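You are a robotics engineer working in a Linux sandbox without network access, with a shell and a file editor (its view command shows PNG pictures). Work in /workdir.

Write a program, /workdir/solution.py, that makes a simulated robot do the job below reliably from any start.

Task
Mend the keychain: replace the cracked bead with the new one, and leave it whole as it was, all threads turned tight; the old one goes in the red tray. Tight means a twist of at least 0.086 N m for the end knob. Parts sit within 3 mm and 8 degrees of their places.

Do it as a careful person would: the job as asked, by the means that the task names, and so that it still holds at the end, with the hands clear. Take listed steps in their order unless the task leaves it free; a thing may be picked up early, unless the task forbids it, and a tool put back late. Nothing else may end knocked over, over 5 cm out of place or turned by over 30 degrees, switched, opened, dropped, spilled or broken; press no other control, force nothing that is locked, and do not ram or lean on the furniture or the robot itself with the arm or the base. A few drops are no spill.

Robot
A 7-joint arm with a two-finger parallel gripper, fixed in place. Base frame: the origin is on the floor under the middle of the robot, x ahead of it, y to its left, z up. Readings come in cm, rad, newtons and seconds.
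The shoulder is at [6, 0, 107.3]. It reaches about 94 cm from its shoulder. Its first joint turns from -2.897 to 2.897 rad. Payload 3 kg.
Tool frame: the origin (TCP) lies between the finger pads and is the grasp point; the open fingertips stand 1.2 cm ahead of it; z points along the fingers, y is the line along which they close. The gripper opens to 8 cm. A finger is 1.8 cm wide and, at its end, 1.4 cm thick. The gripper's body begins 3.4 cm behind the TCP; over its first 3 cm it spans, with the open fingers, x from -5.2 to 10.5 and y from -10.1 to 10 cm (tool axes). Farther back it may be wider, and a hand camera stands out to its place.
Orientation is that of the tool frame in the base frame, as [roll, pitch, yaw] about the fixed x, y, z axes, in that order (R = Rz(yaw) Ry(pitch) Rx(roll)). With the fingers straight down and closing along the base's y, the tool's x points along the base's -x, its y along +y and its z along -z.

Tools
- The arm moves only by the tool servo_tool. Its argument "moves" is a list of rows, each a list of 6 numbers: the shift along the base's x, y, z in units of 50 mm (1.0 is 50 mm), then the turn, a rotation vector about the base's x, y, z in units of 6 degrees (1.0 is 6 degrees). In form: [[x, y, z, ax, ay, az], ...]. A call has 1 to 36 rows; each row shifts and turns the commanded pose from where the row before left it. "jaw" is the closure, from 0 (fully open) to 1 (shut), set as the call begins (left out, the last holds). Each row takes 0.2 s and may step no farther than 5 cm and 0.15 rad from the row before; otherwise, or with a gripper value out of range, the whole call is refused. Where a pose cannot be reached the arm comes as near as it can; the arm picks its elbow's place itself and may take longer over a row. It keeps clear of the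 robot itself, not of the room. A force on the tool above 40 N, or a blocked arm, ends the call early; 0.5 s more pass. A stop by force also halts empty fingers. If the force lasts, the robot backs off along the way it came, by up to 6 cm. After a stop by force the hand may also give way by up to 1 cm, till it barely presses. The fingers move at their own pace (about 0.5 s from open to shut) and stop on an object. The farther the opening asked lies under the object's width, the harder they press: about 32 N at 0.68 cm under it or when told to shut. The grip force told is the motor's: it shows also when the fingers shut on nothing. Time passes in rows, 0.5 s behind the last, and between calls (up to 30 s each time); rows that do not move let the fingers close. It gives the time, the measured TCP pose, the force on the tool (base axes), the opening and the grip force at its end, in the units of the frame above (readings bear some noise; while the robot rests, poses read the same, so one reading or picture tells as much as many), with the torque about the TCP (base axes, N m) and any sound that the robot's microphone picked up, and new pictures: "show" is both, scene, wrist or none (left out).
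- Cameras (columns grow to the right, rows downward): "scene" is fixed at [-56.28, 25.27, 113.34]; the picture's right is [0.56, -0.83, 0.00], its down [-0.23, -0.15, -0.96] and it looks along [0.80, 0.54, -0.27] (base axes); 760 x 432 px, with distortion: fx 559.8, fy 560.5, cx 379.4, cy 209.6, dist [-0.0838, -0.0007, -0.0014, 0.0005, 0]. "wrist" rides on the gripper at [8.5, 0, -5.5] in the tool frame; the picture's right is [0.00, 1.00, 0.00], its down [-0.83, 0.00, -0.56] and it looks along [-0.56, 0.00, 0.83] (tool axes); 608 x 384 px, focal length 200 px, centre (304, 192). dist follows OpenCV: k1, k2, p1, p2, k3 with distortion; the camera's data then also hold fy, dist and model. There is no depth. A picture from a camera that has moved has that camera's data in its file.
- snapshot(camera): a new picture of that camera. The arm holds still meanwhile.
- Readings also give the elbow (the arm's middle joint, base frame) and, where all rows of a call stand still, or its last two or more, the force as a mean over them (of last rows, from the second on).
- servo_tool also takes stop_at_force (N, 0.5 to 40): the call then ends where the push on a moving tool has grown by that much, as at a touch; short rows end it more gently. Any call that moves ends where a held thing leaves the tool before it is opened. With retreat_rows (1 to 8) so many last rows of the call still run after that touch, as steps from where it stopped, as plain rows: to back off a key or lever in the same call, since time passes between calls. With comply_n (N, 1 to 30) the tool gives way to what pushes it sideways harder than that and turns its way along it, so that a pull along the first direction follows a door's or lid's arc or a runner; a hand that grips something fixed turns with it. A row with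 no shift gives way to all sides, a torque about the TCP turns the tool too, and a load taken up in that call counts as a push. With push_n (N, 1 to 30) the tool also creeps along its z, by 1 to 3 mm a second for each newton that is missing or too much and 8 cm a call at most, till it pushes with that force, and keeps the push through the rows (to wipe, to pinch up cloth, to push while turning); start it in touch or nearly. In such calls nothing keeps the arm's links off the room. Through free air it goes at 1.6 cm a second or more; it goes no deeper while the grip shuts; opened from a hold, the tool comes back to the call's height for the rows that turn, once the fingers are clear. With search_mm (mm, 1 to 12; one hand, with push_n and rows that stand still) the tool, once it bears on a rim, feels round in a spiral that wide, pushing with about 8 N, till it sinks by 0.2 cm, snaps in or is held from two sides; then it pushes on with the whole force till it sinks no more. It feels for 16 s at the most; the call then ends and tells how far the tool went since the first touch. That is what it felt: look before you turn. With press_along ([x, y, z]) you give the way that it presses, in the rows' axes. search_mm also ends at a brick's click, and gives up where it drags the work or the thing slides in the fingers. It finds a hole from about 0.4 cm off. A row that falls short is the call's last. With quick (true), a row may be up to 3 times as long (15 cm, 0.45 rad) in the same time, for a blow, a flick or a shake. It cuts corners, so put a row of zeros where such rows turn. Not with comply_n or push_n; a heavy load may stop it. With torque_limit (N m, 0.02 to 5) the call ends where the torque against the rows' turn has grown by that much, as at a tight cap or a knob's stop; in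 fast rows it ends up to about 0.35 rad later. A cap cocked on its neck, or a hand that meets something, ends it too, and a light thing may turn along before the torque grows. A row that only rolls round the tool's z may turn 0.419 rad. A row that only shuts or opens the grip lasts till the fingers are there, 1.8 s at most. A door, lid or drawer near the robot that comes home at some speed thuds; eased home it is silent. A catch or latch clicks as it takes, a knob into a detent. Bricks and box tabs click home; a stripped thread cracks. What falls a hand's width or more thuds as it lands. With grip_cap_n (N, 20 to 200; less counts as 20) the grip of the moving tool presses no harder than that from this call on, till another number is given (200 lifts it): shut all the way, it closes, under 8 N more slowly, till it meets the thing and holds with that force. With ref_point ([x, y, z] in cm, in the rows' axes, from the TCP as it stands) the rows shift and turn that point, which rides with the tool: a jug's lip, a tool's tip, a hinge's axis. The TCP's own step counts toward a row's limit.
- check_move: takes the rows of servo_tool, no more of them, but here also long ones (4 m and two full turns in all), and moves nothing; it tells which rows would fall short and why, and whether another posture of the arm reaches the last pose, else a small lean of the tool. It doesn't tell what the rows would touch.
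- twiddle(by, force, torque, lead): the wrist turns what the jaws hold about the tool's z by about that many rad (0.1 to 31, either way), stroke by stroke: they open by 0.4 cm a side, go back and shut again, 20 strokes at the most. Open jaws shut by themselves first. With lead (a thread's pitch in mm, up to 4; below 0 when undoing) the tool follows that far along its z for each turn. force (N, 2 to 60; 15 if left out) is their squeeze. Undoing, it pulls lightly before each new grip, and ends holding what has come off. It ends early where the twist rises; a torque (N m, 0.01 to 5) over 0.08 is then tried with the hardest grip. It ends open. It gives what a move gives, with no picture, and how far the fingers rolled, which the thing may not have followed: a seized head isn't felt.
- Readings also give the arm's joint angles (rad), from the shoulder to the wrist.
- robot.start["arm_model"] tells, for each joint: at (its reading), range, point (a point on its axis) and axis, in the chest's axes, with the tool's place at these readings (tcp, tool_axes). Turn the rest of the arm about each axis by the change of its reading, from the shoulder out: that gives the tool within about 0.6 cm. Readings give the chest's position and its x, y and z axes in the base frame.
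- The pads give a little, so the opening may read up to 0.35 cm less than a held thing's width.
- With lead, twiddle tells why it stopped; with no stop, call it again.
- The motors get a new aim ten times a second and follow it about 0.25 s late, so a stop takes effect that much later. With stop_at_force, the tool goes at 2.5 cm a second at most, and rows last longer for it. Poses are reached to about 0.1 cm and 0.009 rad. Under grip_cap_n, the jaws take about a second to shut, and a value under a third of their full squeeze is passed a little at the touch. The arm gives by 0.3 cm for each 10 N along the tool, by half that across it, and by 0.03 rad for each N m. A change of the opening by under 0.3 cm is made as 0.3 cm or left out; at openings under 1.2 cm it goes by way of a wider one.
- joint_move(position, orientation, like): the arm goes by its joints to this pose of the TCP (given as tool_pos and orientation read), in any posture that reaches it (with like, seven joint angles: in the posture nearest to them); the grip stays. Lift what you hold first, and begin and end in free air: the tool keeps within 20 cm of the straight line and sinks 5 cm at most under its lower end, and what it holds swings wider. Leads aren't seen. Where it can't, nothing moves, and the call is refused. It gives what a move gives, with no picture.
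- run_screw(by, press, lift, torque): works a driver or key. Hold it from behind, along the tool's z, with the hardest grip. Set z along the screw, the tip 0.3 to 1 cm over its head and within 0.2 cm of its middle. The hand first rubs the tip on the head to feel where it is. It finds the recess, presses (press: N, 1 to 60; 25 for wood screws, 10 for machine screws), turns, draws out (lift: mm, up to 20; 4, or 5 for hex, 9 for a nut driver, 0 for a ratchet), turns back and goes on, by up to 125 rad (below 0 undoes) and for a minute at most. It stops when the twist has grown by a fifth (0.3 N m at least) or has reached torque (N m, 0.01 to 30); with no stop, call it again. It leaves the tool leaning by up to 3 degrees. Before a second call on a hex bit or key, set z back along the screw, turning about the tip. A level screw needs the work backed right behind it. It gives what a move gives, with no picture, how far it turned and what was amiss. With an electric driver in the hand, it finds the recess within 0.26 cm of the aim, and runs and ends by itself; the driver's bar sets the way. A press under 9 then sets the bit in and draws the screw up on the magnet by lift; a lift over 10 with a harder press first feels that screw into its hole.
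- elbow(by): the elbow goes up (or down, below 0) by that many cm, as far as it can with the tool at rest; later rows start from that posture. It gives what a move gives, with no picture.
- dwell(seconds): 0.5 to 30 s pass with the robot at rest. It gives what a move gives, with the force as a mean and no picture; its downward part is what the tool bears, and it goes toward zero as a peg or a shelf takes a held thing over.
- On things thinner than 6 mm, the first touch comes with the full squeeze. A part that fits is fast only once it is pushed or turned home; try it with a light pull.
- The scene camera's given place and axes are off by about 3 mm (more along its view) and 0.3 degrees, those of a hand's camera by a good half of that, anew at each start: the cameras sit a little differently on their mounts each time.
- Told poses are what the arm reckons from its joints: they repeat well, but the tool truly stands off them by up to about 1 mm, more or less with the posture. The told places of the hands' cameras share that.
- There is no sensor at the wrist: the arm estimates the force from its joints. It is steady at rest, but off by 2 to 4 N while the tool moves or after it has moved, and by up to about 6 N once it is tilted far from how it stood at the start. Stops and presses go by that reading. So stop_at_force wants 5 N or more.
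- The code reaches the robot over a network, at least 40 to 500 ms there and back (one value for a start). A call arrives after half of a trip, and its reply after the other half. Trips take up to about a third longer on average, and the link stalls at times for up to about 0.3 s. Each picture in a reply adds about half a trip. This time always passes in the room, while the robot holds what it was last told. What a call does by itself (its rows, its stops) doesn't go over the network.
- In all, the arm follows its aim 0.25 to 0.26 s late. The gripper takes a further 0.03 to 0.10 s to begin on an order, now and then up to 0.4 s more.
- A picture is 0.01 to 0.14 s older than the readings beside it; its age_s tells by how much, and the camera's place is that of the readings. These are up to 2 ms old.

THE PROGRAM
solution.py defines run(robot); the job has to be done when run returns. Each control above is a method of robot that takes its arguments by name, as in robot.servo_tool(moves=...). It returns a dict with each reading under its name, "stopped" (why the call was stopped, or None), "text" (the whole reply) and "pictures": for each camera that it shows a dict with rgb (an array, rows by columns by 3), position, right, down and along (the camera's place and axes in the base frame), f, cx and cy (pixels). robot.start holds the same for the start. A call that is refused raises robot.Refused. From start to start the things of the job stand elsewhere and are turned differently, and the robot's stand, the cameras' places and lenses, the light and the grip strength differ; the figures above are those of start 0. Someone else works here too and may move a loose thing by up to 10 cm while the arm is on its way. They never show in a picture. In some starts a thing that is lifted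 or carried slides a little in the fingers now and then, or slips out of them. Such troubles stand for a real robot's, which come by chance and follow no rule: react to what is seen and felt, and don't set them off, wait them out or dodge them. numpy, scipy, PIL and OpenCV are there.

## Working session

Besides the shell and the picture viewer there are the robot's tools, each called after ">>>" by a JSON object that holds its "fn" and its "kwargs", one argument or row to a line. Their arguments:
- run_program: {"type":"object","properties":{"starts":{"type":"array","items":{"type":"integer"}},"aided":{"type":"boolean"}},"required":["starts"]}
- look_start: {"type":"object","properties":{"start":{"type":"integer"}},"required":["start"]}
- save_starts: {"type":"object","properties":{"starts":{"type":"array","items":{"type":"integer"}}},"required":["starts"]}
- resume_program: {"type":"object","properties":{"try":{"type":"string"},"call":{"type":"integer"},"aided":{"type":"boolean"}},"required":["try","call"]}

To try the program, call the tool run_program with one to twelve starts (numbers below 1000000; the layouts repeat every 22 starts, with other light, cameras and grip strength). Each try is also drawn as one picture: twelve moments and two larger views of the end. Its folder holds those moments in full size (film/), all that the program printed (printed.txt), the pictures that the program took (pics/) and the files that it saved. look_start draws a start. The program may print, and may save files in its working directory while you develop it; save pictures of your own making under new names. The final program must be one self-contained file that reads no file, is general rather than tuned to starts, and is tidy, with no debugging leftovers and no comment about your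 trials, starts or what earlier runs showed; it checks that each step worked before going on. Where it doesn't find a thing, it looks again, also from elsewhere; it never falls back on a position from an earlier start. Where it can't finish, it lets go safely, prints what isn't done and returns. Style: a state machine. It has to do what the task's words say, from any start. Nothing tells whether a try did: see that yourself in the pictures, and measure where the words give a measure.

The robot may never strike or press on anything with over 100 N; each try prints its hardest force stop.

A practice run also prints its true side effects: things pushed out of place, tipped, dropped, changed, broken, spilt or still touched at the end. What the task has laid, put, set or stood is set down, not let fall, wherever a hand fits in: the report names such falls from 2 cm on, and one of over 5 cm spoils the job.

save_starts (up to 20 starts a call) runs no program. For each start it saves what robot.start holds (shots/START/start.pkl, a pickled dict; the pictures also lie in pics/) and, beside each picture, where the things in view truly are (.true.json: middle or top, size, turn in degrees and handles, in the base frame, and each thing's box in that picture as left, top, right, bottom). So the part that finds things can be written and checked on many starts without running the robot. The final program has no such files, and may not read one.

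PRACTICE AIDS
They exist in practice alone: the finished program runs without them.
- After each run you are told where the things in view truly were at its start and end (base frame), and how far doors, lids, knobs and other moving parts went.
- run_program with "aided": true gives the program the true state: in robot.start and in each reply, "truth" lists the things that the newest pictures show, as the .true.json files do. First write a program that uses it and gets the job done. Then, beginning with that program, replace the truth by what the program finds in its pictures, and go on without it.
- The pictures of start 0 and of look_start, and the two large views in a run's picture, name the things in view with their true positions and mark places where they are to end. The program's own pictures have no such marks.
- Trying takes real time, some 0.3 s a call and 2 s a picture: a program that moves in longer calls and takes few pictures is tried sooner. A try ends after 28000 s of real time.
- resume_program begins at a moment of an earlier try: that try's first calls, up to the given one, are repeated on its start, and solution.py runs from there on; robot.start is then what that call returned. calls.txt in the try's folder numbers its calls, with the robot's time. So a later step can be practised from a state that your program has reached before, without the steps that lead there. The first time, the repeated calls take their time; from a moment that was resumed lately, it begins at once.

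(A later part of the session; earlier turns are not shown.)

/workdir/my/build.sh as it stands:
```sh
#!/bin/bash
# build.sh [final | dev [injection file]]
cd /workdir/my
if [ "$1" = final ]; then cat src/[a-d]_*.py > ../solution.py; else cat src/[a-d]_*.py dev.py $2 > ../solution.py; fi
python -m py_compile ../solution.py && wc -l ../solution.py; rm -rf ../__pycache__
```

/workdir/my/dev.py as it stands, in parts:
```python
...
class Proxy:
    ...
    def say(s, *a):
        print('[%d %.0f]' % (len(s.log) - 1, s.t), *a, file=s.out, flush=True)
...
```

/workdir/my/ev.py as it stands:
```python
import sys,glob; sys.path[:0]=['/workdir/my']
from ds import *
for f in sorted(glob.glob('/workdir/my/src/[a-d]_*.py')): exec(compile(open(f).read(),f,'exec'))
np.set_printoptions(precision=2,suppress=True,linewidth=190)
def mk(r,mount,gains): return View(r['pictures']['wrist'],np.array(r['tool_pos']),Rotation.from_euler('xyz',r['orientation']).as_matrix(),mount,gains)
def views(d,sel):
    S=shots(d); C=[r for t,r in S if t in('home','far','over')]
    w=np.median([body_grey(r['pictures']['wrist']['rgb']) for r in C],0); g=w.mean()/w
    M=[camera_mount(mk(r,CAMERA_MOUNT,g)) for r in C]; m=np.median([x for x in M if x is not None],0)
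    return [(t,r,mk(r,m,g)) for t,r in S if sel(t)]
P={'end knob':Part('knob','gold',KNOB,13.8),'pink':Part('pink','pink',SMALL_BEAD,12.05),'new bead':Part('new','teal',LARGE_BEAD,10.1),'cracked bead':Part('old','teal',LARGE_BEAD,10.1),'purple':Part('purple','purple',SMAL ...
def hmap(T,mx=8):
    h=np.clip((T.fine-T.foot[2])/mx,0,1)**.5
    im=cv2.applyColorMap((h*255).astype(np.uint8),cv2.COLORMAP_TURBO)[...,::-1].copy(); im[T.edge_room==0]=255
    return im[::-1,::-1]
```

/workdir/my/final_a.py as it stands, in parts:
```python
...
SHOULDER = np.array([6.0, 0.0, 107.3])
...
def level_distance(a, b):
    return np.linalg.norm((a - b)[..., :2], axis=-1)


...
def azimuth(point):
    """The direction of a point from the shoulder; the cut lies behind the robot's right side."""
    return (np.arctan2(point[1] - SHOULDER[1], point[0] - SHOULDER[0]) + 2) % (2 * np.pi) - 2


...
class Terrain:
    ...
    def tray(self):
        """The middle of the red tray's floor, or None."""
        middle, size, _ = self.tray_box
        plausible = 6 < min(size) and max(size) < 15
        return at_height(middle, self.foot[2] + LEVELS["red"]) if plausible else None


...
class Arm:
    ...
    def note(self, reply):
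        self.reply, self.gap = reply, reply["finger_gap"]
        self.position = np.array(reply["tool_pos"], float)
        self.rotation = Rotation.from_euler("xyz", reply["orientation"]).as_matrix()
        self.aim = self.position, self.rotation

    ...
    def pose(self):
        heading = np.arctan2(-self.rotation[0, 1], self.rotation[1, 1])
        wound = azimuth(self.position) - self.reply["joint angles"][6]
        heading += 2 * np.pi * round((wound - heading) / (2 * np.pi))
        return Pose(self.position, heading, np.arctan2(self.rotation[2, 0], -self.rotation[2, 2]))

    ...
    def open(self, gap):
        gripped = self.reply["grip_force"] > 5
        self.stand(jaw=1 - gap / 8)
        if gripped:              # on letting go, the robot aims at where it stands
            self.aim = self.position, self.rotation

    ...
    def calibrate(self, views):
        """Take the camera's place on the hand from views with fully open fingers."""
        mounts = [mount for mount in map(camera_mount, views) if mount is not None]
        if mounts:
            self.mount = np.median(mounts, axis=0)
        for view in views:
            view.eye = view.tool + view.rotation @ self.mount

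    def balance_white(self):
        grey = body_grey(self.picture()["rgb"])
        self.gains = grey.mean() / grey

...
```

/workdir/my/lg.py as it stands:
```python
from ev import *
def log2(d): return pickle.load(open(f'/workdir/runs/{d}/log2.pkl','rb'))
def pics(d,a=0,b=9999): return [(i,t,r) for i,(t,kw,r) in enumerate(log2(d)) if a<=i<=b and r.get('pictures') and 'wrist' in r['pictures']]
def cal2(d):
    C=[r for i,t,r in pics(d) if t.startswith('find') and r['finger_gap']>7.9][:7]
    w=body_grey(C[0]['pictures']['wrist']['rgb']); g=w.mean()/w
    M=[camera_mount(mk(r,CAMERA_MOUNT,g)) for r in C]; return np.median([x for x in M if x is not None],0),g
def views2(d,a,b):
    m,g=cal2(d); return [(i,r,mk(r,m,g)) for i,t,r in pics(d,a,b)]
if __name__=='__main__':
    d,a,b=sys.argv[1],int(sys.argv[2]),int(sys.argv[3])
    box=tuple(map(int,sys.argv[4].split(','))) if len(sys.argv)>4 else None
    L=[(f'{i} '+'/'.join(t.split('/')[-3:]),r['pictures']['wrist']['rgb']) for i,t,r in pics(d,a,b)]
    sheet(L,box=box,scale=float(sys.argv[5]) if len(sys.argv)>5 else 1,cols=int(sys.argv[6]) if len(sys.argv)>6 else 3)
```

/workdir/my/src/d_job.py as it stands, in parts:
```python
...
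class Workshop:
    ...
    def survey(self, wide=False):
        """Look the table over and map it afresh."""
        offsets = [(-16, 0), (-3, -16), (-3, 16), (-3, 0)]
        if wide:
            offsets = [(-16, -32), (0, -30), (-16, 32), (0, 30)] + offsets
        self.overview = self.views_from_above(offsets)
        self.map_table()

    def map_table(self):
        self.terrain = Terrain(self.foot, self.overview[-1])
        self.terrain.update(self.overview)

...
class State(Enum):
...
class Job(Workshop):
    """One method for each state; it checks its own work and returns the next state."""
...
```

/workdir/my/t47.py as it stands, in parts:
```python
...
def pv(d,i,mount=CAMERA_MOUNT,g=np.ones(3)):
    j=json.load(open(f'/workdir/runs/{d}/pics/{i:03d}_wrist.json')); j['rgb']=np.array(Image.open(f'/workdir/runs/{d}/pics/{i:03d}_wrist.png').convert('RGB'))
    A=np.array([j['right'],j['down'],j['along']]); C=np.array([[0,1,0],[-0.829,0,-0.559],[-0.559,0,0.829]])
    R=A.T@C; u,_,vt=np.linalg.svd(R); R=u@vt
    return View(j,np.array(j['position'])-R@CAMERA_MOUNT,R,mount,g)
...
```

>>> {"fn": "run_program", "kwargs": {
  "starts": [104,114,115],
  "aided": true
}}

```text
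start 104: the program ran to its end; ended at 698 s after 341 calls; force stops 0; side effects: none; picture: runs/045_start104/film.png
truly, at the start (base frame, cm): small bead middle [12.0, 66.5, 79.5], turned 0.0 degrees; small bead middle [12.0, 66.5, 81.2], turned 0.0 degrees; spacer bead middle [12.0, 66.5, 82.5], turned 0.0 degrees; new bead middle [3.4, 52.7, 75.7], turned 7.0 degrees; small bead middle [12.0, 66.5, 86.0], turned 0.0 degrees; end knob middle [12.0, 66.5, 87.8], turned 0.0 degrees; cracked bead middle [12.0, 66.5, 84.1], turned 0.0 degrees; red tray top [31.0, 65.5, 74.4], turned 0.0 degrees; scrap tray middle [31.0, 65.5, 74.9], turned 0.0 degrees; keychain bar middle [12.0, 66.5, 81.3], turned 0.0 degrees; large bead middle [2.7, 58.1, 75.7], turned 7.0 degrees
truly, at the end (base frame, cm): small bead middle [12.0, 66.5, 79.5], turned -4.0 degrees; small bead middle [12.0, 66.5, 81.2], turned -4.0 degrees; spacer bead middle [12.0, 66.5, 82.5], turned -4.0 degrees; new bead middle [12.0, 66.5, 84.1], turned 0.0 degrees; small bead middle [12.0, 66.5, 86.0], turned -11.0 degrees; end knob middle [12.0, 66.5, 87.8], turned -136.0 degrees; cracked bead middle [31.3, 65.6, 75.5], turned 4.0 degrees; red tray top [31.0, 65.5, 74.4], turned 0.0 degrees; keychain bar middle [12.0, 66.5, 81.3], turned -4.0 degrees; large bead middle [2.7, 58.1, 75.7], turned 7.0 degrees; bead peg board middle [-5.0, 54.4, 74.7], turned 7.0 degrees; scrap tray middle [31.0, 65.5, 74.9], turned 0.0 degrees; leaflet middle [1.9, 87.0, 87.3], turned 6.0 degrees
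0 troubles; The keychain is mended.

start 114: the program ran to its end; ended at 832 s after 343 calls; force stops 0; side effects: none; picture: runs/045_start114/film.png
truly, at the start (base frame, cm): small bead middle [2.0, 71.5, 79.5], turned 0.0 degrees; small bead middle [2.0, 71.5, 81.2], turned 0.0 degrees; spacer bead middle [2.0, 71.5, 82.5], turned 0.0 degrees; new bead middle [-8.7, 59.8, 75.7], turned -6.0 degrees; small bead middle [2.0, 71.5, 86.0], turned 0.0 degrees; end knob middle [2.0, 71.5, 87.8], turned 0.0 degrees; cracked bead middle [2.0, 71.5, 84.1], turned 0.0 degrees; red tray top [21.0, 70.5, 74.4], turned 0.0 degrees
truly, at the end (base frame, cm): small bead middle [2.0, 71.5, 79.5], turned -3.0 degrees; small bead middle [2.0, 71.5, 81.2], turned -3.0 degrees; spacer bead middle [2.0, 71.5, 82.5], turned -4.0 degrees; new bead middle [2.0, 71.5, 84.1], turned -16.0 degrees; small bead middle [2.0, 71.6, 86.0], turned -12.0 degrees; end knob middle [2.0, 71.5, 87.8], turned -25.0 degrees; cracked bead middle [20.8, 70.9, 75.5], turned 7.0 degrees; red tray top [21.0, 70.5, 74.4], turned 0.0 degrees; keychain bar middle [2.0, 71.5, 81.3], turned -4.0 degrees; large bead middle [-8.1, 65.1, 75.7], turned -6.0 degrees; bead peg board middle [-16.5, 63.3, 74.7], turned -6.0 degrees; scrap tray middle [21.0, 70.5, 74.9], turned 0.0 degrees
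0 troubles; The keychain is mended.

start 115: the program ran to its end; ended at 804 s after 341 calls; force stops 0; side effects: none; picture: runs/045_start115/film.png
truly, at the start (base frame, cm): small bead middle [2.0, 66.5, 79.5], turned 0.0 degrees; small bead middle [2.0, 66.5, 81.2], turned 0.0 degrees; spacer bead middle [2.0, 66.5, 82.5], turned 0.0 degrees; new bead middle [-10.6, 59.6, 75.7], turned -4.0 degrees; small bead middle [2.0, 66.5, 86.0], turned 0.0 degrees; end knob middle [2.0, 66.5, 87.8], turned 0.0 degrees; cracked bead middle [2.0, 66.5, 84.1], turned 0.0 degrees; red tray top [21.0, 65.5, 74.4], turned 0.0 degrees; scrap tray middle [21.0, 65.5, 74.9], turned 0.0 degrees
truly, at the end (base frame, cm): small bead middle [2.0, 66.5, 79.5], turned -3.0 degrees; small bead middle [2.0, 66.5, 81.2], turned -3.0 degrees; spacer bead middle [2.0, 66.5, 82.5], turned -3.0 degrees; new bead middle [2.0, 66.5, 84.1], turned -15.0 degrees; small bead middle [2.0, 66.5, 86.0], turned -21.0 degrees; end knob middle [2.0, 66.5, 87.8], turned 62.0 degrees; cracked bead middle [20.9, 65.7, 75.5], turned 7.0 degrees; red tray top [21.0, 65.5, 74.4], turned 0.0 degrees; keychain bar middle [2.0, 66.5, 81.3], turned -4.0 degrees; large bead middle [-10.3, 65.0, 75.7], turned -4.0 degrees; scrap tray middle [21.0, 65.5, 74.9], turned 0.0 degrees; bead peg board middle [-18.5, 62.8, 74.7], turned -4.0 degrees
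1 troubles; The keychain is mended.
```

```bash
cd /workdir/my && cat > t48.py <<'E'
from t47 import *
d,a,b=sys.argv[1],int(sys.argv[2]),int(sys.argv[3])
ids=sorted(int(f.split('/')[-1].split('_')[0]) for f in glob.glob(f'/workdir/runs/{d}/pics/*_wrist.png'))
C={int(l.split()[0]):l.split()[1:] for l in open(f'/workdir/runs/{d}/calls.txt')}
for i in range(a,b+1):
    if i in ids:
        v=pv(d,i); R=v.rotation; h=np.arctan2(-R[0,1],R[1,1])
        print(i,C[i][0],v.tool.round(1),'az %.2f r %.0f h %.2f p %.2f'%(azimuth(v.tool),level_distance(v.tool,SHOULDER),h,np.arctan2(R[2,0],-R[2,2])))
    elif C[i][2]!='servo_tool': print(i,C[i][0],C[i][2])
E
for s in "043_start104 195 250" "044_start114 195 250" "044_start115 300 380"; do echo == $s; python t48.py $s; done
```

```text
== 043_start104 195 250
198 318.8 [30.9 65.6 81.1] az 1.21 r 70 h 3.10 p -0.01
207 331.7 [30.9 65.6 79.9] az 1.21 r 70 h -2.23 p -0.31
209 333.5 [25.3 68.7 78.8] az 1.30 r 71 h 2.65 p -0.30
211 339.3 [31.  65.5 80. ] az 1.21 r 70 h 1.25 p -0.30
214 346.5 [36.8 62.4 78.7] az 1.11 r 70 h -0.50 p -0.00
219 355.8 [11.9 66.5 91.4] az 1.48 r 67 h 0.28 p -0.00
221 358.3 [11.9 66.5 91.5] az 1.48 r 67 h 1.48 p -0.01
223 361.9 [11.8 66.5 91.4] az 1.48 r 67 h 2.68 p 0.00
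227 371.4 [ 3.1 52.8 80. ] az 1.62 r 53 h -1.81 p -0.30
230 379.2 [-3.2 53.2 78.8] az 1.74 r 54 h 3.08 p -0.30
232 382.5 [ 3.3 52.8 80. ] az 1.62 r 53 h 1.67 p -0.30
240 392.5 [12.  66.5 91.5] az 1.48 r 67 h 0.28 p -0.00
242 394.0 [12.  66.6 91.5] az 1.48 r 67 h 1.48 p -0.00
244 397.2 [12.  66.5 91.4] az 1.48 r 67 h 2.68 p -0.00
248 405.0 [ 3.2 52.8 80. ] az 1.62 r 53 h -1.82 p -0.30
250 409.6 [-3.2 53.2 78.8] az 1.74 r 54 h 3.07 p -0.30
== 044_start114 195 250
195 389.1 [ 2.  71.7 91.4] az 1.63 r 72 h 1.62 p -0.00
197 392.3 elbow
198 397.3 [ 2.  71.7 91.4] az 1.63 r 72 h 2.82 p 0.00
207 414.2 [20.8 71.  81. ] az 1.37 r 72 h -3.02 p -0.00
216 432.6 [20.8 70.9 79.8] az 1.37 r 72 h -2.07 p -0.31
218 438.7 [15.8 75.  78.7] az 1.44 r 76 h 2.46 p -0.01
220 444.0 [20.8 71.  79.9] az 1.36 r 73 h 1.06 p -0.31
222 449.2 [27.  68.8 78.7] az 1.27 r 72 h -0.33 p -0.30
228 461.0 [ 2.1 71.6 91.3] az 1.63 r 72 h 0.42 p -0.01
230 467.9 [ 2.  71.6 91.4] az 1.63 r 72 h 1.62 p -0.01
232 471.4 [ 2.1 71.6 91.3] az 1.63 r 72 h 2.83 p -0.00
237 482.8 [-9.2 53.5 78.6] az 1.85 r 56 h -1.62 p -0.30
240 488.4 [-14.3  63.5  78.6] az 1.88 r 67 h 2.57 p -0.01
242 492.4 [-8.8 60.  79.9] az 1.81 r 62 h 1.52 p -0.31
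250 504.8 [ 2.  71.6 91.4] az 1.63 r 72 h 0.43 p -0.00
== 044_start115 300 380
301 603.8 [ 2.  66.5 91.5] az 1.63 r 67 h 2.83 p -0.01
304 612.0 [-8.1 70.9 78.7] az 1.77 r 72 h -1.32 p -0.30
307 616.2 [-6.8 65.9 79.7] az 1.76 r 67 h -2.37 p -0.00
309 619.8 [-8.4 72.3 78.7] az 1.77 r 74 h 1.81 p -0.00
311 624.9 [-6.8 66.  79.9] az 1.76 r 67 h 0.41 p -0.31
314 630.3 [ 2.  66.5 91.4] az 1.63 r 67 h 0.43 p -0.01
316 635.8 [ 2.  66.5 91.4] az 1.63 r 67 h 1.63 p -0.01
318 638.6 [ 2.  66.5 91.4] az 1.63 r 67 h 2.83 p -0.00
322 647.9 [  2.9  50.6 106.1] az 1.63 r 51 h 1.63 p -0.00
324 651.8 [ 18.1  64.5 106. ] az 1.38 r 66 h 1.63 p -0.00
326 655.6 [-13.9  62.6 106.1] az 1.88 r 66 h 1.63 p -0.00
328 664.3 [  2.1  63.5 106. ] az 1.63 r 64 h 1.63 p -0.00
330 670.0 [ 1.4 51.7 78.7] az 1.66 r 52 h 0.09 p -0.01
332 674.6 [-5.1 51.  80. ] az 1.78 r 52 h 1.83 p -0.30
335 681.3 [-11.5  50.4  78.8] az 1.91 r 53 h -3.05 p -0.30
338 688.5 [-5.1 51.1 80. ] az 1.79 r 52 h -1.64 p -0.30
342 698.5 [-4.7 51.5 80. ] az 1.78 r 53 h 0.39 p 0.56
348 715.2 [-11.2  52.8  80.1] az 1.89 r 56 h 0.48 p -0.00
354 729.5 [-11.2  52.8  80. ] az 1.89 r 56 h 0.49 p -0.00
360 741.6 [-11.3  52.7  80.1] az 1.89 r 55 h 0.49 p -0.01
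370 757.8 [ 1.9 66.6 91.4] az 1.63 r 67 h 0.43 p -0.00
372 761.7 [ 1.8 66.5 91.4] az 1.63 r 67 h 1.63 p -0.00
374 766.1 [ 1.9 66.6 91.3] az 1.63 r 67 h 2.83 p -0.00
377 772.4 [-5.7 44.7 78.7] az 1.83 r 46 h -1.65 p -0.00
380 780.4 [-5.2 51.3 79.9] az 1.79 r 52 h 2.88 p -0.30
```

```bash
cd /workdir/my && cat > inj_t.py <<'E'
def inject(px, job):
    def run():
        a = job.arm
        def show(t): r = a.reply; px.say(t, a.position, 'az %.2f turn %.2f p %.2f' % (azimuth(a.position), a.pose.heading - azimuth(a.position), a.pose.pitch), np.array(r['joint angles']), r['elbow'], a.gap, r.get('stopped'))
        show('start'); px.say(a.reply['text'][:600])
        px.say('check up', px.r.check_move(moves=[[0, 0, 1, 0, 0, 0]]))
        a.note(px.elbow(by=20)); show('elbow'); px.say(a.reply['text'][:300])
        px.say('check up', px.r.check_move(moves=[[0, 0, 1, 0, 0, 0]]))
        print('end')
    job.run = run
E
./build.sh dev inj_t.py; sed -n 354,371p ../runs/044_start115/calls.txt | tr '\n' ';'
```

```text
1640 ../solution.py
354 729.5 s servo_tool;355 732.1 s servo_tool;356 735.9 s servo_tool;357 736.9 s servo_tool;358 739.2 s servo_tool;359 740.2 s servo_tool;360 741.6 s servo_tool;361 742.7 s servo_tool;362 745.5 s servo_tool;363 746.6 s servo_tool;364 749.4 s servo_tool;365 750.4 s servo_tool;366 751.7 s servo_tool;367 752.8 s servo_tool;368 753.9 s servo_tool;369 756.7 s servo_tool;370 757.8 s servo_tool;371 760.6 s servo_tool;
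```

>>> {"fn": "resume_program", "kwargs": {
  "try": "044_start115",
  "call": 363
}}

```text
start 115: the program ran to its end; ended at 749 s after 3 calls; force stops 0; side effects: none; picture: runs/046_start115/film.png
truly, at the start (base frame, cm): small bead middle [2.0, 66.5, 79.5], turned 0.0 degrees; small bead middle [2.0, 66.5, 81.2], turned 0.0 degrees; spacer bead middle [2.0, 66.5, 82.5], turned 0.0 degrees; new bead middle [-10.6, 59.6, 75.7], turned -4.0 degrees; small bead middle [2.0, 66.5, 86.0], turned 0.0 degrees; end knob middle [2.0, 66.5, 87.8], turned 0.0 degrees; cracked bead middle [2.0, 66.5, 84.1], turned 0.0 degrees; red tray top [21.0, 65.5, 74.4], turned 0.0 degrees; scrap tray middle [21.0, 65.5, 74.9], turned 0.0 degrees
truly, at the end (base frame, cm): small bead middle [2.0, 66.5, 79.5], turned 2.0 degrees; small bead middle [2.0, 66.5, 81.2], turned 2.0 degrees; spacer bead middle [2.0, 66.5, 82.5], turned 2.0 degrees; new bead middle [2.0, 66.6, 84.1], turned 2.0 degrees; small bead middle [11.6, 74.2, 74.8], turned -107.0 degrees; end knob middle [10.9, 67.2, 74.9], turned -94.0 degrees; cracked bead middle [20.9, 65.7, 75.5], turned 6.0 degrees; red tray top [21.0, 65.5, 74.4], turned 0.0 degrees; keychain bar middle [2.0, 66.5, 81.3], turned 2.0 degrees; large bead middle [-10.3, 65.0, 75.7], turned -4.0 degrees; scrap tray middle [21.0, 65.5, 74.9], turned 0.0 degrees; leaflet middle [12.5, 89.8, 87.3], turned -10.0 degrees; bead peg board middle [-18.5, 62.8, 74.7], turned -4.0 degrees
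0 troubles; end
```

>>> {"fn": "resume_program", "kwargs": {
  "try": "043_start104",
  "call": 233
}}

```text
start 104: the program ran to its end; ended at 384 s after 3 calls; force stops 0; side effects: none; picture: runs/047_start104/film.png
truly, at the start (base frame, cm): small bead middle [12.0, 66.5, 79.5], turned 0.0 degrees; small bead middle [12.0, 66.5, 81.2], turned 0.0 degrees; spacer bead middle [12.0, 66.5, 82.5], turned 0.0 degrees; new bead middle [3.4, 52.7, 75.7], turned 7.0 degrees; small bead middle [12.0, 66.5, 86.0], turned 0.0 degrees; end knob middle [12.0, 66.5, 87.8], turned 0.0 degrees; cracked bead middle [12.0, 66.5, 84.1], turned 0.0 degrees; red tray top [31.0, 65.5, 74.4], turned 0.0 degrees; scrap tray middle [31.0, 65.5, 74.9], turned 0.0 degrees; keychain bar middle [12.0, 66.5, 81.3], turned 0.0 degrees; large bead middle [2.7, 58.1, 75.7], turned 7.0 degrees
truly, at the end (base frame, cm): small bead middle [12.0, 66.5, 79.5], turned 2.0 degrees; small bead middle [12.0, 66.5, 81.2], turned 2.0 degrees; spacer bead middle [12.0, 66.5, 82.5], turned 2.0 degrees; new bead middle [12.0, 66.5, 84.1], turned 6.0 degrees; small bead middle [23.8, 74.5, 74.8], turned -40.0 degrees; end knob middle [21.3, 58.6, 74.9], turned 175.0 degrees; cracked bead middle [31.0, 65.6, 75.5], turned 4.0 degrees; red tray top [31.0, 65.5, 74.4], turned 0.0 degrees; keychain bar middle [12.0, 66.5, 81.3], turned 3.0 degrees; large bead middle [2.7, 58.1, 75.7], turned 7.0 degrees; leaflet middle [1.9, 87.0, 87.3], turned 6.0 degrees; scrap tray middle [31.0, 65.5, 74.9], turned 0.0 degrees; bead peg board middle [-5.0, 54.4, 74.7], turned 7.0 degrees
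0 troubles; end
```

>>> {"fn": "resume_program", "kwargs": {
  "try": "044_start114",
  "call": 243
}}

```text
start 114: the program ran to its end; ended at 496 s after 3 calls; force stops 0; side effects: none; picture: runs/048_start114/film.png
truly, at the start (base frame, cm): small bead middle [2.0, 71.5, 79.5], turned 0.0 degrees; small bead middle [2.0, 71.5, 81.2], turned 0.0 degrees; spacer bead middle [2.0, 71.5, 82.5], turned 0.0 degrees; new bead middle [-8.7, 59.8, 75.7], turned -6.0 degrees; small bead middle [2.0, 71.5, 86.0], turned 0.0 degrees; end knob middle [2.0, 71.5, 87.8], turned 0.0 degrees; cracked bead middle [2.0, 71.5, 84.1], turned 0.0 degrees; red tray top [21.0, 70.5, 74.4], turned 0.0 degrees
truly, at the end (base frame, cm): small bead middle [2.0, 71.5, 79.5], turned 3.0 degrees; small bead middle [2.0, 71.5, 81.2], turned 3.0 degrees; spacer bead middle [2.0, 71.5, 82.5], turned 3.0 degrees; new bead middle [2.0, 71.6, 84.1], turned -10.0 degrees; small bead middle [11.4, 64.1, 74.8], turned -4.0 degrees; end knob middle [11.6, 78.0, 74.9], turned -65.0 degrees; cracked bead middle [20.9, 70.9, 75.5], turned 7.0 degrees; red tray top [21.0, 70.5, 74.4], turned 0.0 degrees; keychain bar middle [2.0, 71.5, 81.3], turned 3.0 degrees; large bead middle [-8.1, 65.1, 75.7], turned -6.0 degrees; scrap tray middle [21.0, 70.5, 74.9], turned 0.0 degrees; bead peg board middle [-16.5, 63.3, 74.7], turned -6.0 degrees; leaflet middle [7.6, 99.4, 87.3], turned -2.0 degrees
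0 troubles; end
```

```bash
cd /workdir/runs && for d in 046_start115 047_start104 048_start114; do echo == $d; cat $d/notes.txt | grep -v "chest\|orientation\|ft_torque\|tool_pos\|time:\|grip_force\|finger_gap" | cut -c1-260; done
```

```text
== 046_start115
[0 0] start [ 2.04 66.51 91.38] az 1.63 turn -0.00 p 0.00 [ 1.28  0.57  0.41  1.73 -0.28  0.9   0.18] [9.69, 23.4, 129.82] 4.49 None
contact_force: [-0.3, 0.3, 0.8]
mean force: [-0.31, 0.22, 0.79]
joint angles: [1.276, 0.569, 0.407, 1.731, -0.283, 0.899, 0.176]
elbow: [9.69, 23.4, 129.82]
joints allow a turn about the tool's z of: [2.094, -4.189]
[0 0] check up {'stopped': None, 'text': 'every row is in reach', 'every row is in reach': '', 'pictures': {}}
[1 749] elbow [ 2.03 66.51 91.38] az 1.63 turn -0.00 p 0.00 [ 1.53  0.53  0.12  1.74 -0.08  0.88  0.05] [6.0, 23.09, 130.38] 4.49 None
contact_force: [-0.5, 0.7, 1.3]
joint angles: [1.529, 0.532, 0.117, 1.738, -0.082, 0.876, 0.054]
elbow: [6.0, 23.09, 130.38]
out of reach, approached as far 
[1 749] check up {'stopped': None, 'text': 'every row is in reach', 'every row is in reach': '', 'pictures': {}}
[1 749] >> end
== 047_start104
[0 0] start [12.03 66.49 91.2 ] az 1.48 turn -1.57 p -0.00 [ 1.62  0.54 -0.15  1.73  0.1   0.88  1.51] [6.21, 23.32, 130.11] 4.47 None
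contact_force: [1.6, -0.3, -0.3]
mean force: [1.57, -0.3, -0.29]
joint angles: [1.616, 0.543, -0.155, 1.728, 0.101, 0.88, 1.511]
elbow: [6.21, 23.32, 130.11]
joints allow a turn about the tool's z of: [0.873, -5.76]
stops so far: 1
[0 0] check up {'stopped': None, 'text': 'every row is in reach', 'every row is in reach': '', 'pictures': {}}
[1 384] elbow [12.03 66.49 91.2 ] az 1.48 turn -1.57 p -0.00 [ 1.62  0.54 -0.15  1.73  0.1   0.88  1.51] [6.21, 23.32, 130.11] 4.47 None
contact_force: [1.6, -0.3, -0.3]
joint angles: [1.616, 0.543, -0.155, 1.728, 0.101, 0.88, 1.511]
elbow: [6.21, 23.32, 130.11]
out of reach, approached as far
[1 384] check up {'stopped': None, 'text': 'every row is in reach', 'every row is in reach': '', 'pictures': {}}
[1 384] >> end
== 048_start114
[0 0] start [ 2.   71.51 91.29] az 1.63 turn 1.20 p 0.00 [ 1.33  0.72  0.39  1.48 -0.3   1.   -1.03] [9.4, 26.6, 126.0] 4.48 None
contact_force: [-1.2, 1.0, 0.1]
mean force: [-1.17, 1.0, 0.2]
joint angles: [1.326, 0.723, 0.386, 1.475, -0.3, 1.002, -1.035]
elbow: [9.4, 26.6, 126.0]
joints allow a turn about the tool's z of: [3.491, -2.793]
stops so far: 1
[0 0] check up {'stopped': None, 'text': 'every row is in reach', 'every row is in reach': '', 'pictures': {}}
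[1 496] elbow [ 2.01 71.49 91.31] az 1.63 turn 1.20 p -0.00 [ 1.52  0.69  0.14  1.48 -0.1   0.98 -1.14] [6.29, 26.4, 126.59] 4.48 None
contact_force: [0.5, 0.9, 0.1]
joint angles: [1.517, 0.686, 0.138, 1.484, -0.103, 0.977, -1.143]
elbow: [6.29, 26.4, 126.59]
out of reach, approached as far 
[1 496] check up {'stopped': None, 'text': 'every row is in reach', 'every row is in reach': '', 'pictures': {}}
[1 496] >> end
```

>>> {"fn": "resume_program", "kwargs": {
  "try": "044_start115",
  "call": 354
}}

```text
start 115: the program ran to its end; ended at 731 s after 3 calls; force stops 0; side effects: wj bead new is still touched; picture: runs/049_start115/film.png
truly, at the start (base frame, cm): small bead middle [2.0, 66.5, 79.5], turned 0.0 degrees; small bead middle [2.0, 66.5, 81.2], turned 0.0 degrees; spacer bead middle [2.0, 66.5, 82.5], turned 0.0 degrees; new bead middle [-10.6, 59.6, 75.7], turned -4.0 degrees; small bead middle [2.0, 66.5, 86.0], turned 0.0 degrees; end knob middle [2.0, 66.5, 87.8], turned 0.0 degrees; cracked bead middle [2.0, 66.5, 84.1], turned 0.0 degrees; red tray top [21.0, 65.5, 74.4], turned 0.0 degrees; scrap tray middle [21.0, 65.5, 74.9], turned 0.0 degrees
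truly, at the end (base frame, cm): small bead middle [2.0, 66.5, 79.5], turned 2.0 degrees; small bead middle [2.0, 66.5, 81.2], turned 2.0 degrees; spacer bead middle [2.0, 66.5, 82.5], turned 2.0 degrees; new bead middle [1.9, 66.6, 89.0], turned 2.0 degrees; small bead middle [11.6, 74.2, 74.8], turned -107.0 degrees; end knob middle [10.9, 67.2, 74.9], turned -94.0 degrees; cracked bead middle [20.9, 65.7, 75.5], turned 6.0 degrees; red tray top [21.0, 65.5, 74.4], turned 0.0 degrees; keychain bar middle [2.0, 66.5, 81.3], turned 3.0 degrees; large bead middle [-10.3, 65.0, 75.7], turned -4.0 degrees; scrap tray middle [21.0, 65.5, 74.9], turned 0.0 degrees; bead peg board middle [-18.5, 62.8, 74.7], turned -4.0 degrees; leaflet middle [12.5, 89.8, 87.3], turned -10.0 degrees
0 troubles; end
```

>>> {"fn": "resume_program", "kwargs": {
  "try": "043_start104",
  "call": 228
}}

```text
start 104: the program ran to its end; ended at 374 s after 3 calls; force stops 0; side effects: wj bead new is still touched; picture: runs/050_start104/film.png
truly, at the start (base frame, cm): small bead middle [12.0, 66.5, 79.5], turned 0.0 degrees; small bead middle [12.0, 66.5, 81.2], turned 0.0 degrees; spacer bead middle [12.0, 66.5, 82.5], turned 0.0 degrees; new bead middle [3.4, 52.7, 75.7], turned 7.0 degrees; small bead middle [12.0, 66.5, 86.0], turned 0.0 degrees; end knob middle [12.0, 66.5, 87.8], turned 0.0 degrees; cracked bead middle [12.0, 66.5, 84.1], turned 0.0 degrees; red tray top [31.0, 65.5, 74.4], turned 0.0 degrees; scrap tray middle [31.0, 65.5, 74.9], turned 0.0 degrees; keychain bar middle [12.0, 66.5, 81.3], turned 0.0 degrees; large bead middle [2.7, 58.1, 75.7], turned 7.0 degrees
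truly, at the end (base frame, cm): small bead middle [12.0, 66.5, 79.5], turned 2.0 degrees; small bead middle [12.0, 66.5, 81.2], turned 2.0 degrees; spacer bead middle [12.0, 66.5, 82.5], turned 2.0 degrees; new bead middle [12.0, 66.5, 89.0], turned 6.0 degrees; small bead middle [23.8, 74.5, 74.8], turned -40.0 degrees; end knob middle [21.3, 58.6, 74.9], turned 175.0 degrees; cracked bead middle [31.0, 65.6, 75.5], turned 4.0 degrees; red tray top [31.0, 65.5, 74.4], turned 0.0 degrees; keychain bar middle [12.0, 66.5, 81.3], turned 3.0 degrees; large bead middle [2.7, 58.1, 75.7], turned 7.0 degrees; leaflet middle [1.9, 87.0, 87.3], turned 6.0 degrees; scrap tray middle [31.0, 65.5, 74.9], turned 0.0 degrees; bead peg board middle [-5.0, 54.4, 74.7], turned 7.0 degrees
0 troubles; end
```

>>> {"fn": "resume_program", "kwargs": {
  "try": "044_start114",
  "call": 232
}}

```text
start 114: the program ran to its end; ended at 474 s after 3 calls; force stops 0; side effects: wj bead new is still touched; picture: runs/051_start114/film.png
truly, at the start (base frame, cm): small bead middle [2.0, 71.5, 79.5], turned 0.0 degrees; small bead middle [2.0, 71.5, 81.2], turned 0.0 degrees; spacer bead middle [2.0, 71.5, 82.5], turned 0.0 degrees; new bead middle [-8.7, 59.8, 75.7], turned -6.0 degrees; small bead middle [2.0, 71.5, 86.0], turned 0.0 degrees; end knob middle [2.0, 71.5, 87.8], turned 0.0 degrees; cracked bead middle [2.0, 71.5, 84.1], turned 0.0 degrees; red tray top [21.0, 70.5, 74.4], turned 0.0 degrees
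truly, at the end (base frame, cm): small bead middle [2.0, 71.5, 79.5], turned 3.0 degrees; small bead middle [2.0, 71.5, 81.2], turned 3.0 degrees; spacer bead middle [2.0, 71.5, 82.5], turned 3.0 degrees; new bead middle [1.9, 71.5, 89.0], turned -10.0 degrees; small bead middle [11.4, 64.1, 74.8], turned -4.0 degrees; end knob middle [11.6, 78.0, 74.9], turned -65.0 degrees; cracked bead middle [20.9, 70.9, 75.5], turned 7.0 degrees; red tray top [21.0, 70.5, 74.4], turned 0.0 degrees; keychain bar middle [2.0, 71.5, 81.3], turned 3.0 degrees; large bead middle [-8.1, 65.1, 75.7], turned -6.0 degrees; scrap tray middle [21.0, 70.5, 74.9], turned 0.0 degrees; bead peg board middle [-16.5, 63.3, 74.7], turned -6.0 degrees; leaflet middle [7.6, 99.4, 87.3], turned -2.0 degrees
0 troubles; end
```

```bash
cd /workdir/runs && for d in 049_start115 050_start104 051_start114; do echo == $d; cat $d/notes.txt | grep -v "chest\|orientation\|ft_torque\|tool_pos\|time:\|grip_force\|finger_gap\|^joint ang\|^elbow\|force:" | cut -c1-330; done
```

```text
== 049_start115
[0 0] start [ 1.9  66.54 89.46] az 1.63 turn -1.57 p -0.00 [ 1.52  0.56  0.12  1.75 -0.09  0.84  1.62] [6.09, 23.81, 129.69] 2.38 None
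joints allow a turn about the tool's z of: [0.698, -5.76]
[0 0] check up {'stopped': None, 'text': 'every row is in reach', 'every row is in reach': '', 'pictures': {}}
[1 731] elbow [ 1.91 66.55 89.5 ] az 1.63 turn -1.57 p -0.00 [ 1.53  0.56  0.12  1.75 -0.09  0.84  1.63] [6.09, 23.81, 129.69] 2.38 None
out of reach, approached as far
[1 731] check up {'stopped': None, 'text': 'every row is in reach', 'every row is in reach': '', 'pictures': {}}
[1 731] >> end
== 050_start104
[0 0] start [12.06 66.51 89.48] az 1.48 turn -1.57 p 0.00 [ 1.62  0.57 -0.16  1.73  0.12  0.85  1.5 ] [6.0, 23.99, 129.5] 2.46 None
joints allow a turn about the tool's z of: [0.873, -5.76]
stops so far: 1
[0 0] check up {'stopped': None, 'text': 'every row is in reach', 'every row is in reach': '', 'pictures': {}}
[1 374] elbow [12.04 66.5  89.49] az 1.48 turn -1.57 p -0.00 [ 1.63  0.57 -0.17  1.73  0.12  0.85  1.5 ] [6.0, 23.99, 129.5] 2.46 None
out of reach, approached as far a
[1 374] check up {'stopped': None, 'text': 'every row is in reach', 'every row is in reach': '', 'pictures': {}}
[1 374] >> end
== 051_start114
[0 0] start [ 1.9  71.52 89.4 ] az 1.63 turn -1.57 p 0.00 [ 1.72  0.72 -0.12  1.48  0.1   0.95  1.52] [2.89, 26.81, 125.81] 2.48 None
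joints allow a turn about the tool's z of: [0.698, -5.585]
stops so far: 1
[0 0] check up {'stopped': None, 'text': 'every row is in reach', 'every row is in reach': '', 'pictures': {}}
[1 473] elbow [ 1.88 71.52 89.42] az 1.63 turn -1.57 p -0.00 [ 1.72  0.72 -0.12  1.48  0.09  0.95  1.52] [2.89, 26.68, 125.82] 2.48 None
out of reach, approached as fa
[1 473] check up {'stopped': None, 'text': 'every row is in reach', 'every row is in reach': '', 'pictures': {}}
[1 473] >> end
```

```bash
cd /workdir/runs && grep -H "near the robot\|fell short\|blocked" 03[5-9]*/notes.txt 04[0-5]*/notes.txt | grep ">>" | sed 's/\/notes.txt//; s/; the commanded.*//' | cut -c1-170 | awk -F: '{c[$1]++; if (c[$1]<=3) print}' | head -40; for d in 043_start104 044_start114 044_start115; do echo $d $(ls $d/pics | grep wrist.png | sort -n | tail -1) $(tail -1 $d/calls.txt); done
```

```text
036_start58:[112 172] >> T the arm fell short of its aim
036_start58:[140 228] >> T the arm fell short of its aim
037_start58:[112 172] >> T the arm fell short of its aim
037_start58:[139 225] >> T the arm fell short of its aim
039_start83:[175 285] >> Trying to put the cracked bead in the red tray: the arm fell short of its aim
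039_start83:[202 336] >> Trying to put the cracked bead in the red tray: the arm fell short of its aim
039_start83:[228 386] >> Trying to put the cracked bead in the red tray: the arm fell short of its aim
040_start19:[317 554] >> Trying to thread the new bead: stopped in row 13: the arm was blocked (arm near the robot's body)
040_start4:[525 988] >> Trying to thread the new bead: stopped in row 27: the arm was blocked (arm near the robot's body)
040_start4:[605 1144] >> Trying to thread the new bead: stopped in row 26: the arm was blocked (arm near the robot's body)
040_start4:[719 1365] >> Trying to thread the new bead: stopped in row 26: the arm was blocked (arm near the robot's body)
043_start104 405_wrist.png 356 721.6 s servo_tool
044_start114 416_wrist.png 361 869.3 s servo_tool
044_start115 539_wrist.png 482 1118.7 s servo_tool
```

```bash
cd /workdir/my && ls -la ../runs/040_start19/log2.pkl ../runs/045_start114/log2.pkl ../runs/045_start104/log2.pkl | awk '{print $5,$9}'; cat > t49.py <<'E'
from lg import *
d=sys.argv[1]; L=log2(d)
for s in sys.argv[2:]:
    a,b=map(int,s.split('-'))
    for i in range(a,b+1):
        t,kw,r=L[i]
        if 'tool_pos' not in r or t.endswith('look'): continue
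        P=np.array(r['tool_pos']); R=Rotation.from_euler('xyz',r['orientation']).as_matrix(); h=np.arctan2(-R[0,1],R[1,1]); w=azimuth(P)-r['joint angles'][6]; h+=2*np.pi*round((w-h)/2/np.pi)
        print(i,'%.0f'%r['time'],'/'.join(t.split('/')[-2:])[-20:],P.round(0),'az%.2f turn%.2f p%.2f'%(azimuth(P),h-azimuth(P),np.arctan2(R[2,0],-R[2,2])),np.array(r['joint angles']),np.round(r['elbow']),(r['stopped'] or '')[:40])
    print()
E
python t49.py 040_start19 305-324; python t49.py 045_start114 185-225
```

```text
112018548 ../runs/040_start19/log2.pkl
70015228 ../runs/045_start104/log2.pkl
71419182 ../runs/045_start114/log2.pkl
305 528 look_at_bar/move [ 2. 67. 91.] az1.63 turn0.00 p-0.00 [ 1.51  0.53  0.14  1.74 -0.1   0.88  0.06] [  6.  23. 130.] 
307 531 look_at_bar/move [ 2. 66. 91.] az1.63 turn1.20 p-0.00 [ 1.33  0.56  0.34  1.74 -0.23  0.89 -1.07] [  9.  23. 130.] 
309 533 locate/open [ 2. 66. 91.] az1.63 turn1.20 p-0.00 [ 1.33  0.56  0.34  1.74 -0.22  0.89 -1.06] [  9.  23. 130.] 
310 539 examine/travel [-10.  60.  80.] az1.84 turn3.20 p-0.30 [ 1.28  0.9   0.68  1.63 -0.59  1.16 -2.85] [  9.  29. 122.] 
312 541 travel/lift_elbow [-10.  60.  80.] az1.84 turn3.20 p-0.30 [ 1.63  0.76  0.25  1.65 -0.22  1.06 -3.06] [  2.  28. 125.] 
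313 544 examine/travel [-14.  55.  79.] az1.93 turn2.06 p0.00 [ 1.87  0.58  0.05  2.07 -0.05  0.49 -2.02] [ -2.  23. 129.] 
315 550 examine/travel [-10.  60.  80.] az1.83 turn0.05 p-0.00 [ 2.04  0.64 -0.21  1.94  0.23  0.59 -0.2 ] [ -4.  23. 128.] 
317 554 examine/travel [-7. 60. 80.] az1.78 turn-0.76 p-0.15 [ 2.04  0.61 -0.23  2.03  0.05  0.42  0.78] [ -3.  23. 128.] stopped in row 13: the arm was blocked (
318 555 recover/open [-7. 60. 80.] az1.78 turn-0.76 p-0.15 [ 2.04  0.61 -0.23  2.03  0.05  0.42  0.78] [ -3.  23. 128.] 
319 556 rise/move [-7. 60. 80.] az1.78 turn-0.76 p-0.15 [ 2.04  0.61 -0.23  2.03  0.05  0.42  0.78] [ -3.  23. 128.] 
320 557 thread/open [-7. 60. 80.] az1.78 turn-0.76 p-0.15 [ 2.03  0.61 -0.23  2.04  0.06  0.41  0.77] [ -3.  23. 129.] 
321 560 look_at_bar/travel [ 2. 67. 92.] az1.63 turn-1.20 p0.00 [ 1.93  0.54 -0.34  1.73  0.23  0.91  1.06] [  1.  23. 130.] 
322 561 look_at_bar/move [ 2. 66. 91.] az1.63 turn-1.20 p0.00 [ 1.93  0.55 -0.34  1.74  0.23  0.89  1.06] [  1.  23. 130.] 
324 564 look_at_bar/move [ 2. 66. 91.] az1.63 turn0.00 p-0.00 [ 1.74  0.53 -0.12  1.74  0.08  0.87 -0.05] [  3.  23. 130.] 

185 367 thread/open [27. 69. 79.] az1.27 turn-1.61 p-0.00 [ 1.83  1.1  -0.76  1.4   0.83  0.98  1.21] [  4.  31. 116.] 
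186 369 travel/lift_elbow [27. 69. 79.] az1.28 turn-1.61 p-0.00 [ 1.53  0.94 -0.33  1.44  0.35  0.83  1.42] [ 10.  30. 120.] 
187 374 look_at_bar/travel [ 2. 72. 92.] az1.63 turn-1.20 p0.00 [ 1.75  0.67 -0.16  1.48  0.12  1.    1.14] [  3.  26. 127.] 
188 375 look_at_bar/move [ 2. 72. 91.] az1.63 turn-1.20 p0.00 [ 1.75  0.69 -0.16  1.48  0.12  0.98  1.14] [  3.  26. 127.] 
190 379 look_at_bar/move [ 2. 72. 91.] az1.63 turn0.00 p0.01 [ 1.59  0.69  0.05  1.47 -0.04  0.99  0.02] [  5.  26. 126.] 
192 383 look_at_bar/move [ 2. 72. 91.] az1.63 turn1.21 p-0.00 [ 1.43  0.7   0.26  1.47 -0.2   1.   -1.1 ] [  8.  26. 126.] 
194 385 locate/open [ 2. 72. 91.] az1.63 turn1.20 p0.00 [ 1.43  0.7   0.25  1.47 -0.19  1.   -1.1 ] [  8.  26. 126.] 
195 390 examine/travel [-9. 53. 79.] az1.85 turn2.82 p-0.30 [ 1.24  0.73  0.62  1.93 -0.41  0.93 -2.58] [ 10.  26. 126.] 
197 393 travel/lift_elbow [-9. 53. 79.] az1.85 turn2.81 p-0.30 [ 1.54  0.64  0.3   1.94 -0.12  0.88 -2.77] [  4.  25. 128.] 
198 398 examine/travel [-14.  63.  79.] az1.88 turn0.68 p0.00 [ 2.02  0.77 -0.15  1.72  0.17  0.67 -0.79] [ -5.  26. 124.] 
200 404 examine/travel [-9. 60. 80.] az1.81 turn-0.31 p-0.30 [ 2.04  0.6  -0.2   2.13  0.05  0.14  0.33] [ -4.  23. 129.] 
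202 409 examine/travel [-2. 61. 79.] az1.71 turn-1.59 p-0.30 [ 2.07  0.68 -0.32  1.93 -0.17  0.6   1.84] [ -4.  24. 127.] 
204 411 pick_up/open [-2. 61. 79.] az1.71 turn-1.59 p-0.30 [ 2.07  0.68 -0.32  1.93 -0.17  0.6   1.84] [ -4.  24. 127.] 
205 414 pick_up/travel [-9. 60. 80.] az1.81 turn-1.70 p-0.01 [ 1.89  0.62 -0.08  1.95  0.07  0.58  1.65] [ -1.  24. 128.] 
207 417 feel/move [-9. 60. 76.] az1.81 turn-1.70 p-0.00 [ 1.88  0.7  -0.07  1.93  0.08  0.51  1.65] [ -2.  25. 126.] 
208 420 grip/grip [-9. 60. 76.] az1.81 turn-1.70 p-0.00 [ 1.88  0.7  -0.07  1.93  0.08  0.51  1.65] [ -2.  25. 126.] 
209 421 rise/move [-9. 60. 80.] az1.81 turn-1.70 p-0.00 [ 1.89  0.62 -0.07  1.95  0.07  0.56  1.65] [ -1.  24. 128.] 
210 425 offers/travel [-7. 71. 78.] az1.75 turn-1.70 p-0.00 [ 1.81  0.93 -0.07  1.42  0.08  0.8   1.66] [ -0.  30. 120.] 
211 428 offers/travel [-7. 71. 91.] az1.75 turn-1.70 p-0.00 [ 1.81  0.71 -0.07  1.44  0.06  1.    1.67] [  0.  26. 126.] 
213 432 offers/move [ 2. 72. 89.] az1.63 turn-1.57 p0.00 [ 1.72  0.72 -0.12  1.48  0.1   0.95  1.52] [  3.  27. 126.] 
214 434 feel/move [ 2. 72. 88.] az1.63 turn-1.57 p0.00 [ 1.71  0.73 -0.11  1.48  0.09  0.93  1.51] [  3.  27. 125.] 
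215 438 feel/move [ 2. 72. 85.] az1.63 turn-1.56 p0.00 [ 1.71  0.79 -0.1   1.48  0.1   0.87  1.51] [  3.  28. 124.] 
216 440 let_go/open [ 2. 72. 85.] az1.63 turn-1.56 p0.00 [ 1.71  0.79 -0.1   1.48  0.1   0.87  1.51] [  3.  28. 124.] 
217 442 rise/move [ 2. 72. 91.] az1.63 turn-1.56 p0.00 [ 1.71  0.69 -0.1   1.48  0.08  0.98  1.52] [  3.  26. 126.] 
218 443 thread/open [ 2. 72. 91.] az1.63 turn-1.56 p0.00 [ 1.71  0.69 -0.1   1.48  0.08  0.98  1.52] [  3.  26. 126.] 
219 445 look_at_bar/move [ 2. 72. 91.] az1.63 turn-1.20 p0.00 [ 1.66  0.69 -0.04  1.48  0.03  0.98  1.19] [  4.  26. 126.] 
221 449 look_at_bar/move [ 2. 71. 91.] az1.63 turn0.00 p0.00 [ 1.5   0.69  0.16  1.48 -0.12  0.99  0.06] [  6.  26. 126.] 
223 453 look_at_bar/move [ 2. 71. 91.] az1.63 turn1.20 p-0.00 [ 1.33  0.72  0.38  1.47 -0.3   1.   -1.04] [  9.  27. 126.] 
225 455 thread/open [ 2. 72. 91.] az1.63 turn1.20 p-0.00 [ 1.33  0.72  0.38  1.47 -0.3   1.   -1.04] [  9.  27. 126.] 
```

```bash
cd /workdir/my && python t48.py 044_start115 380 425 | cut -d' ' -f1,3- ; sed -n 283,320p ../runs/044_start115/calls.txt | awk '{printf "%s:%s%s ", $1,$2,($4=="servo_tool"?"":$4)}'
```

```text
380 [-5.2 51.3 79.9] az 1.79 r 52 h 2.88 p -0.30
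382 [-4.7 57.8 78.7] az 1.75 r 59 h 1.48 p -0.31
384 [-5.1 51.4 79.9] az 1.78 r 53 h 0.13 p -0.30
386 [-4.9 54.1 78.8] az 1.77 r 55 h 0.22 p -0.01
388 [-11.3  52.7  78.7] az 1.89 r 55 h 1.61 p -0.30
390 [-17.6  51.5  78.7] az 2.00 r 57 h -2.93 p -0.31
392 [-11.2  52.8  78.7] az 1.89 r 56 h -1.53 p -0.30
397 [-11.6  52.9  79.7] az 1.89 r 56 h 0.20 p -0.01
403 [-7.  66.1 91.4] az 1.76 r 67 h 0.07 p -0.00
411 [ 1.9 66.5 91.4] az 1.63 r 67 h 0.43 p -0.00
413 [ 1.9 66.5 91.4] az 1.63 r 67 h 1.63 p -0.00
416 [ 2.  66.5 91.4] az 1.63 r 67 h 2.83 p -0.00
419 [ 2.  66.5 91.4] az 1.63 r 67 h 2.83 p -0.00
421 [ 1.9 66.6 91.4] az 1.63 r 67 h 1.63 p -0.01
423 [ 1.9 66.6 91.4] az 1.63 r 67 h 0.43 p -0.01
283:555.8 284:561.4 285:562.4 286:567.0 287:568.1 288:571.7 289:572.9 290:575.2elbow 291:578.7 292:579.7 293:581.4 294:589.5 295:591.5 296:592.6 297:595.8 298:597.9 299:599.9 300:602.8 301:603.8 302:606.7 303:607.8 304:612.0 305:613.1 306:615.2 307:616.2 308:618.4 309:619.8 310:623.8 311:624.9 312:627.2 313:628.3 314:630.3 315:631.6 316:635.8 317:637.0 318:638.6 319:639.6 320:645.8 
```

```bash
cd /workdir/my && cat > inj_t.py <<'E'
def inject(px, job):
    def run():
        a = job.arm; a.balance_white(); job.foot = np.array([2.0, 66.5, 74.0]); a.open(8); job.survey(); a.calibrate(job.overview); job.map_table(); a.open(4.5)
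        job.knob.centre = np.array([10.9, 67.2, 74.9]); job.pink.centre = np.array([11.6, 74.2, 74.8]); job.scrapped = True
        job.cracked.centre = job.terrain.tray(); job.new.centre = np.array([-5.1, 51.1, 75.1])
        job.find = lambda: State.THREAD_NEW; job.thread_pink = lambda: State.DONE
        Job.run(job)
    job.run = run
E
./build.sh dev inj_t.py
```

```text
1638 ../solution.py
```

>>> {"fn": "resume_program", "kwargs": {
  "try": "044_start115",
  "call": 278,
  "aided": true
}}

```text
start 115: the program ran to its end; ended at 846 s after 139 calls; force stops 0; side effects: none; picture: runs/052_start115/film.png
truly, at the start (base frame, cm): small bead middle [2.0, 66.5, 79.5], turned 0.0 degrees; small bead middle [2.0, 66.5, 81.2], turned 0.0 degrees; spacer bead middle [2.0, 66.5, 82.5], turned 0.0 degrees; new bead middle [-10.6, 59.6, 75.7], turned -4.0 degrees; small bead middle [2.0, 66.5, 86.0], turned 0.0 degrees; end knob middle [2.0, 66.5, 87.8], turned 0.0 degrees; cracked bead middle [2.0, 66.5, 84.1], turned 0.0 degrees; red tray top [21.0, 65.5, 74.4], turned 0.0 degrees; scrap tray middle [21.0, 65.5, 74.9], turned 0.0 degrees
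truly, at the end (base frame, cm): small bead middle [2.0, 66.5, 79.5], turned 2.0 degrees; small bead middle [2.0, 66.5, 81.2], turned 2.0 degrees; spacer bead middle [2.0, 66.5, 82.5], turned 2.0 degrees; new bead middle [2.0, 66.6, 84.1], turned 3.0 degrees; small bead middle [11.6, 74.2, 74.8], turned -107.0 degrees; end knob middle [10.9, 67.2, 74.9], turned -94.0 degrees; cracked bead middle [20.9, 65.7, 75.5], turned 6.0 degrees; red tray top [21.0, 65.5, 74.4], turned 0.0 degrees; keychain bar middle [2.0, 66.5, 81.3], turned 2.0 degrees; large bead middle [-10.3, 65.0, 75.7], turned -4.0 degrees; scrap tray middle [21.0, 65.5, 74.9], turned 0.0 degrees; bead peg board middle [-18.5, 62.8, 74.7], turned -4.0 degrees
8 troubles; The keychain is mended.
```

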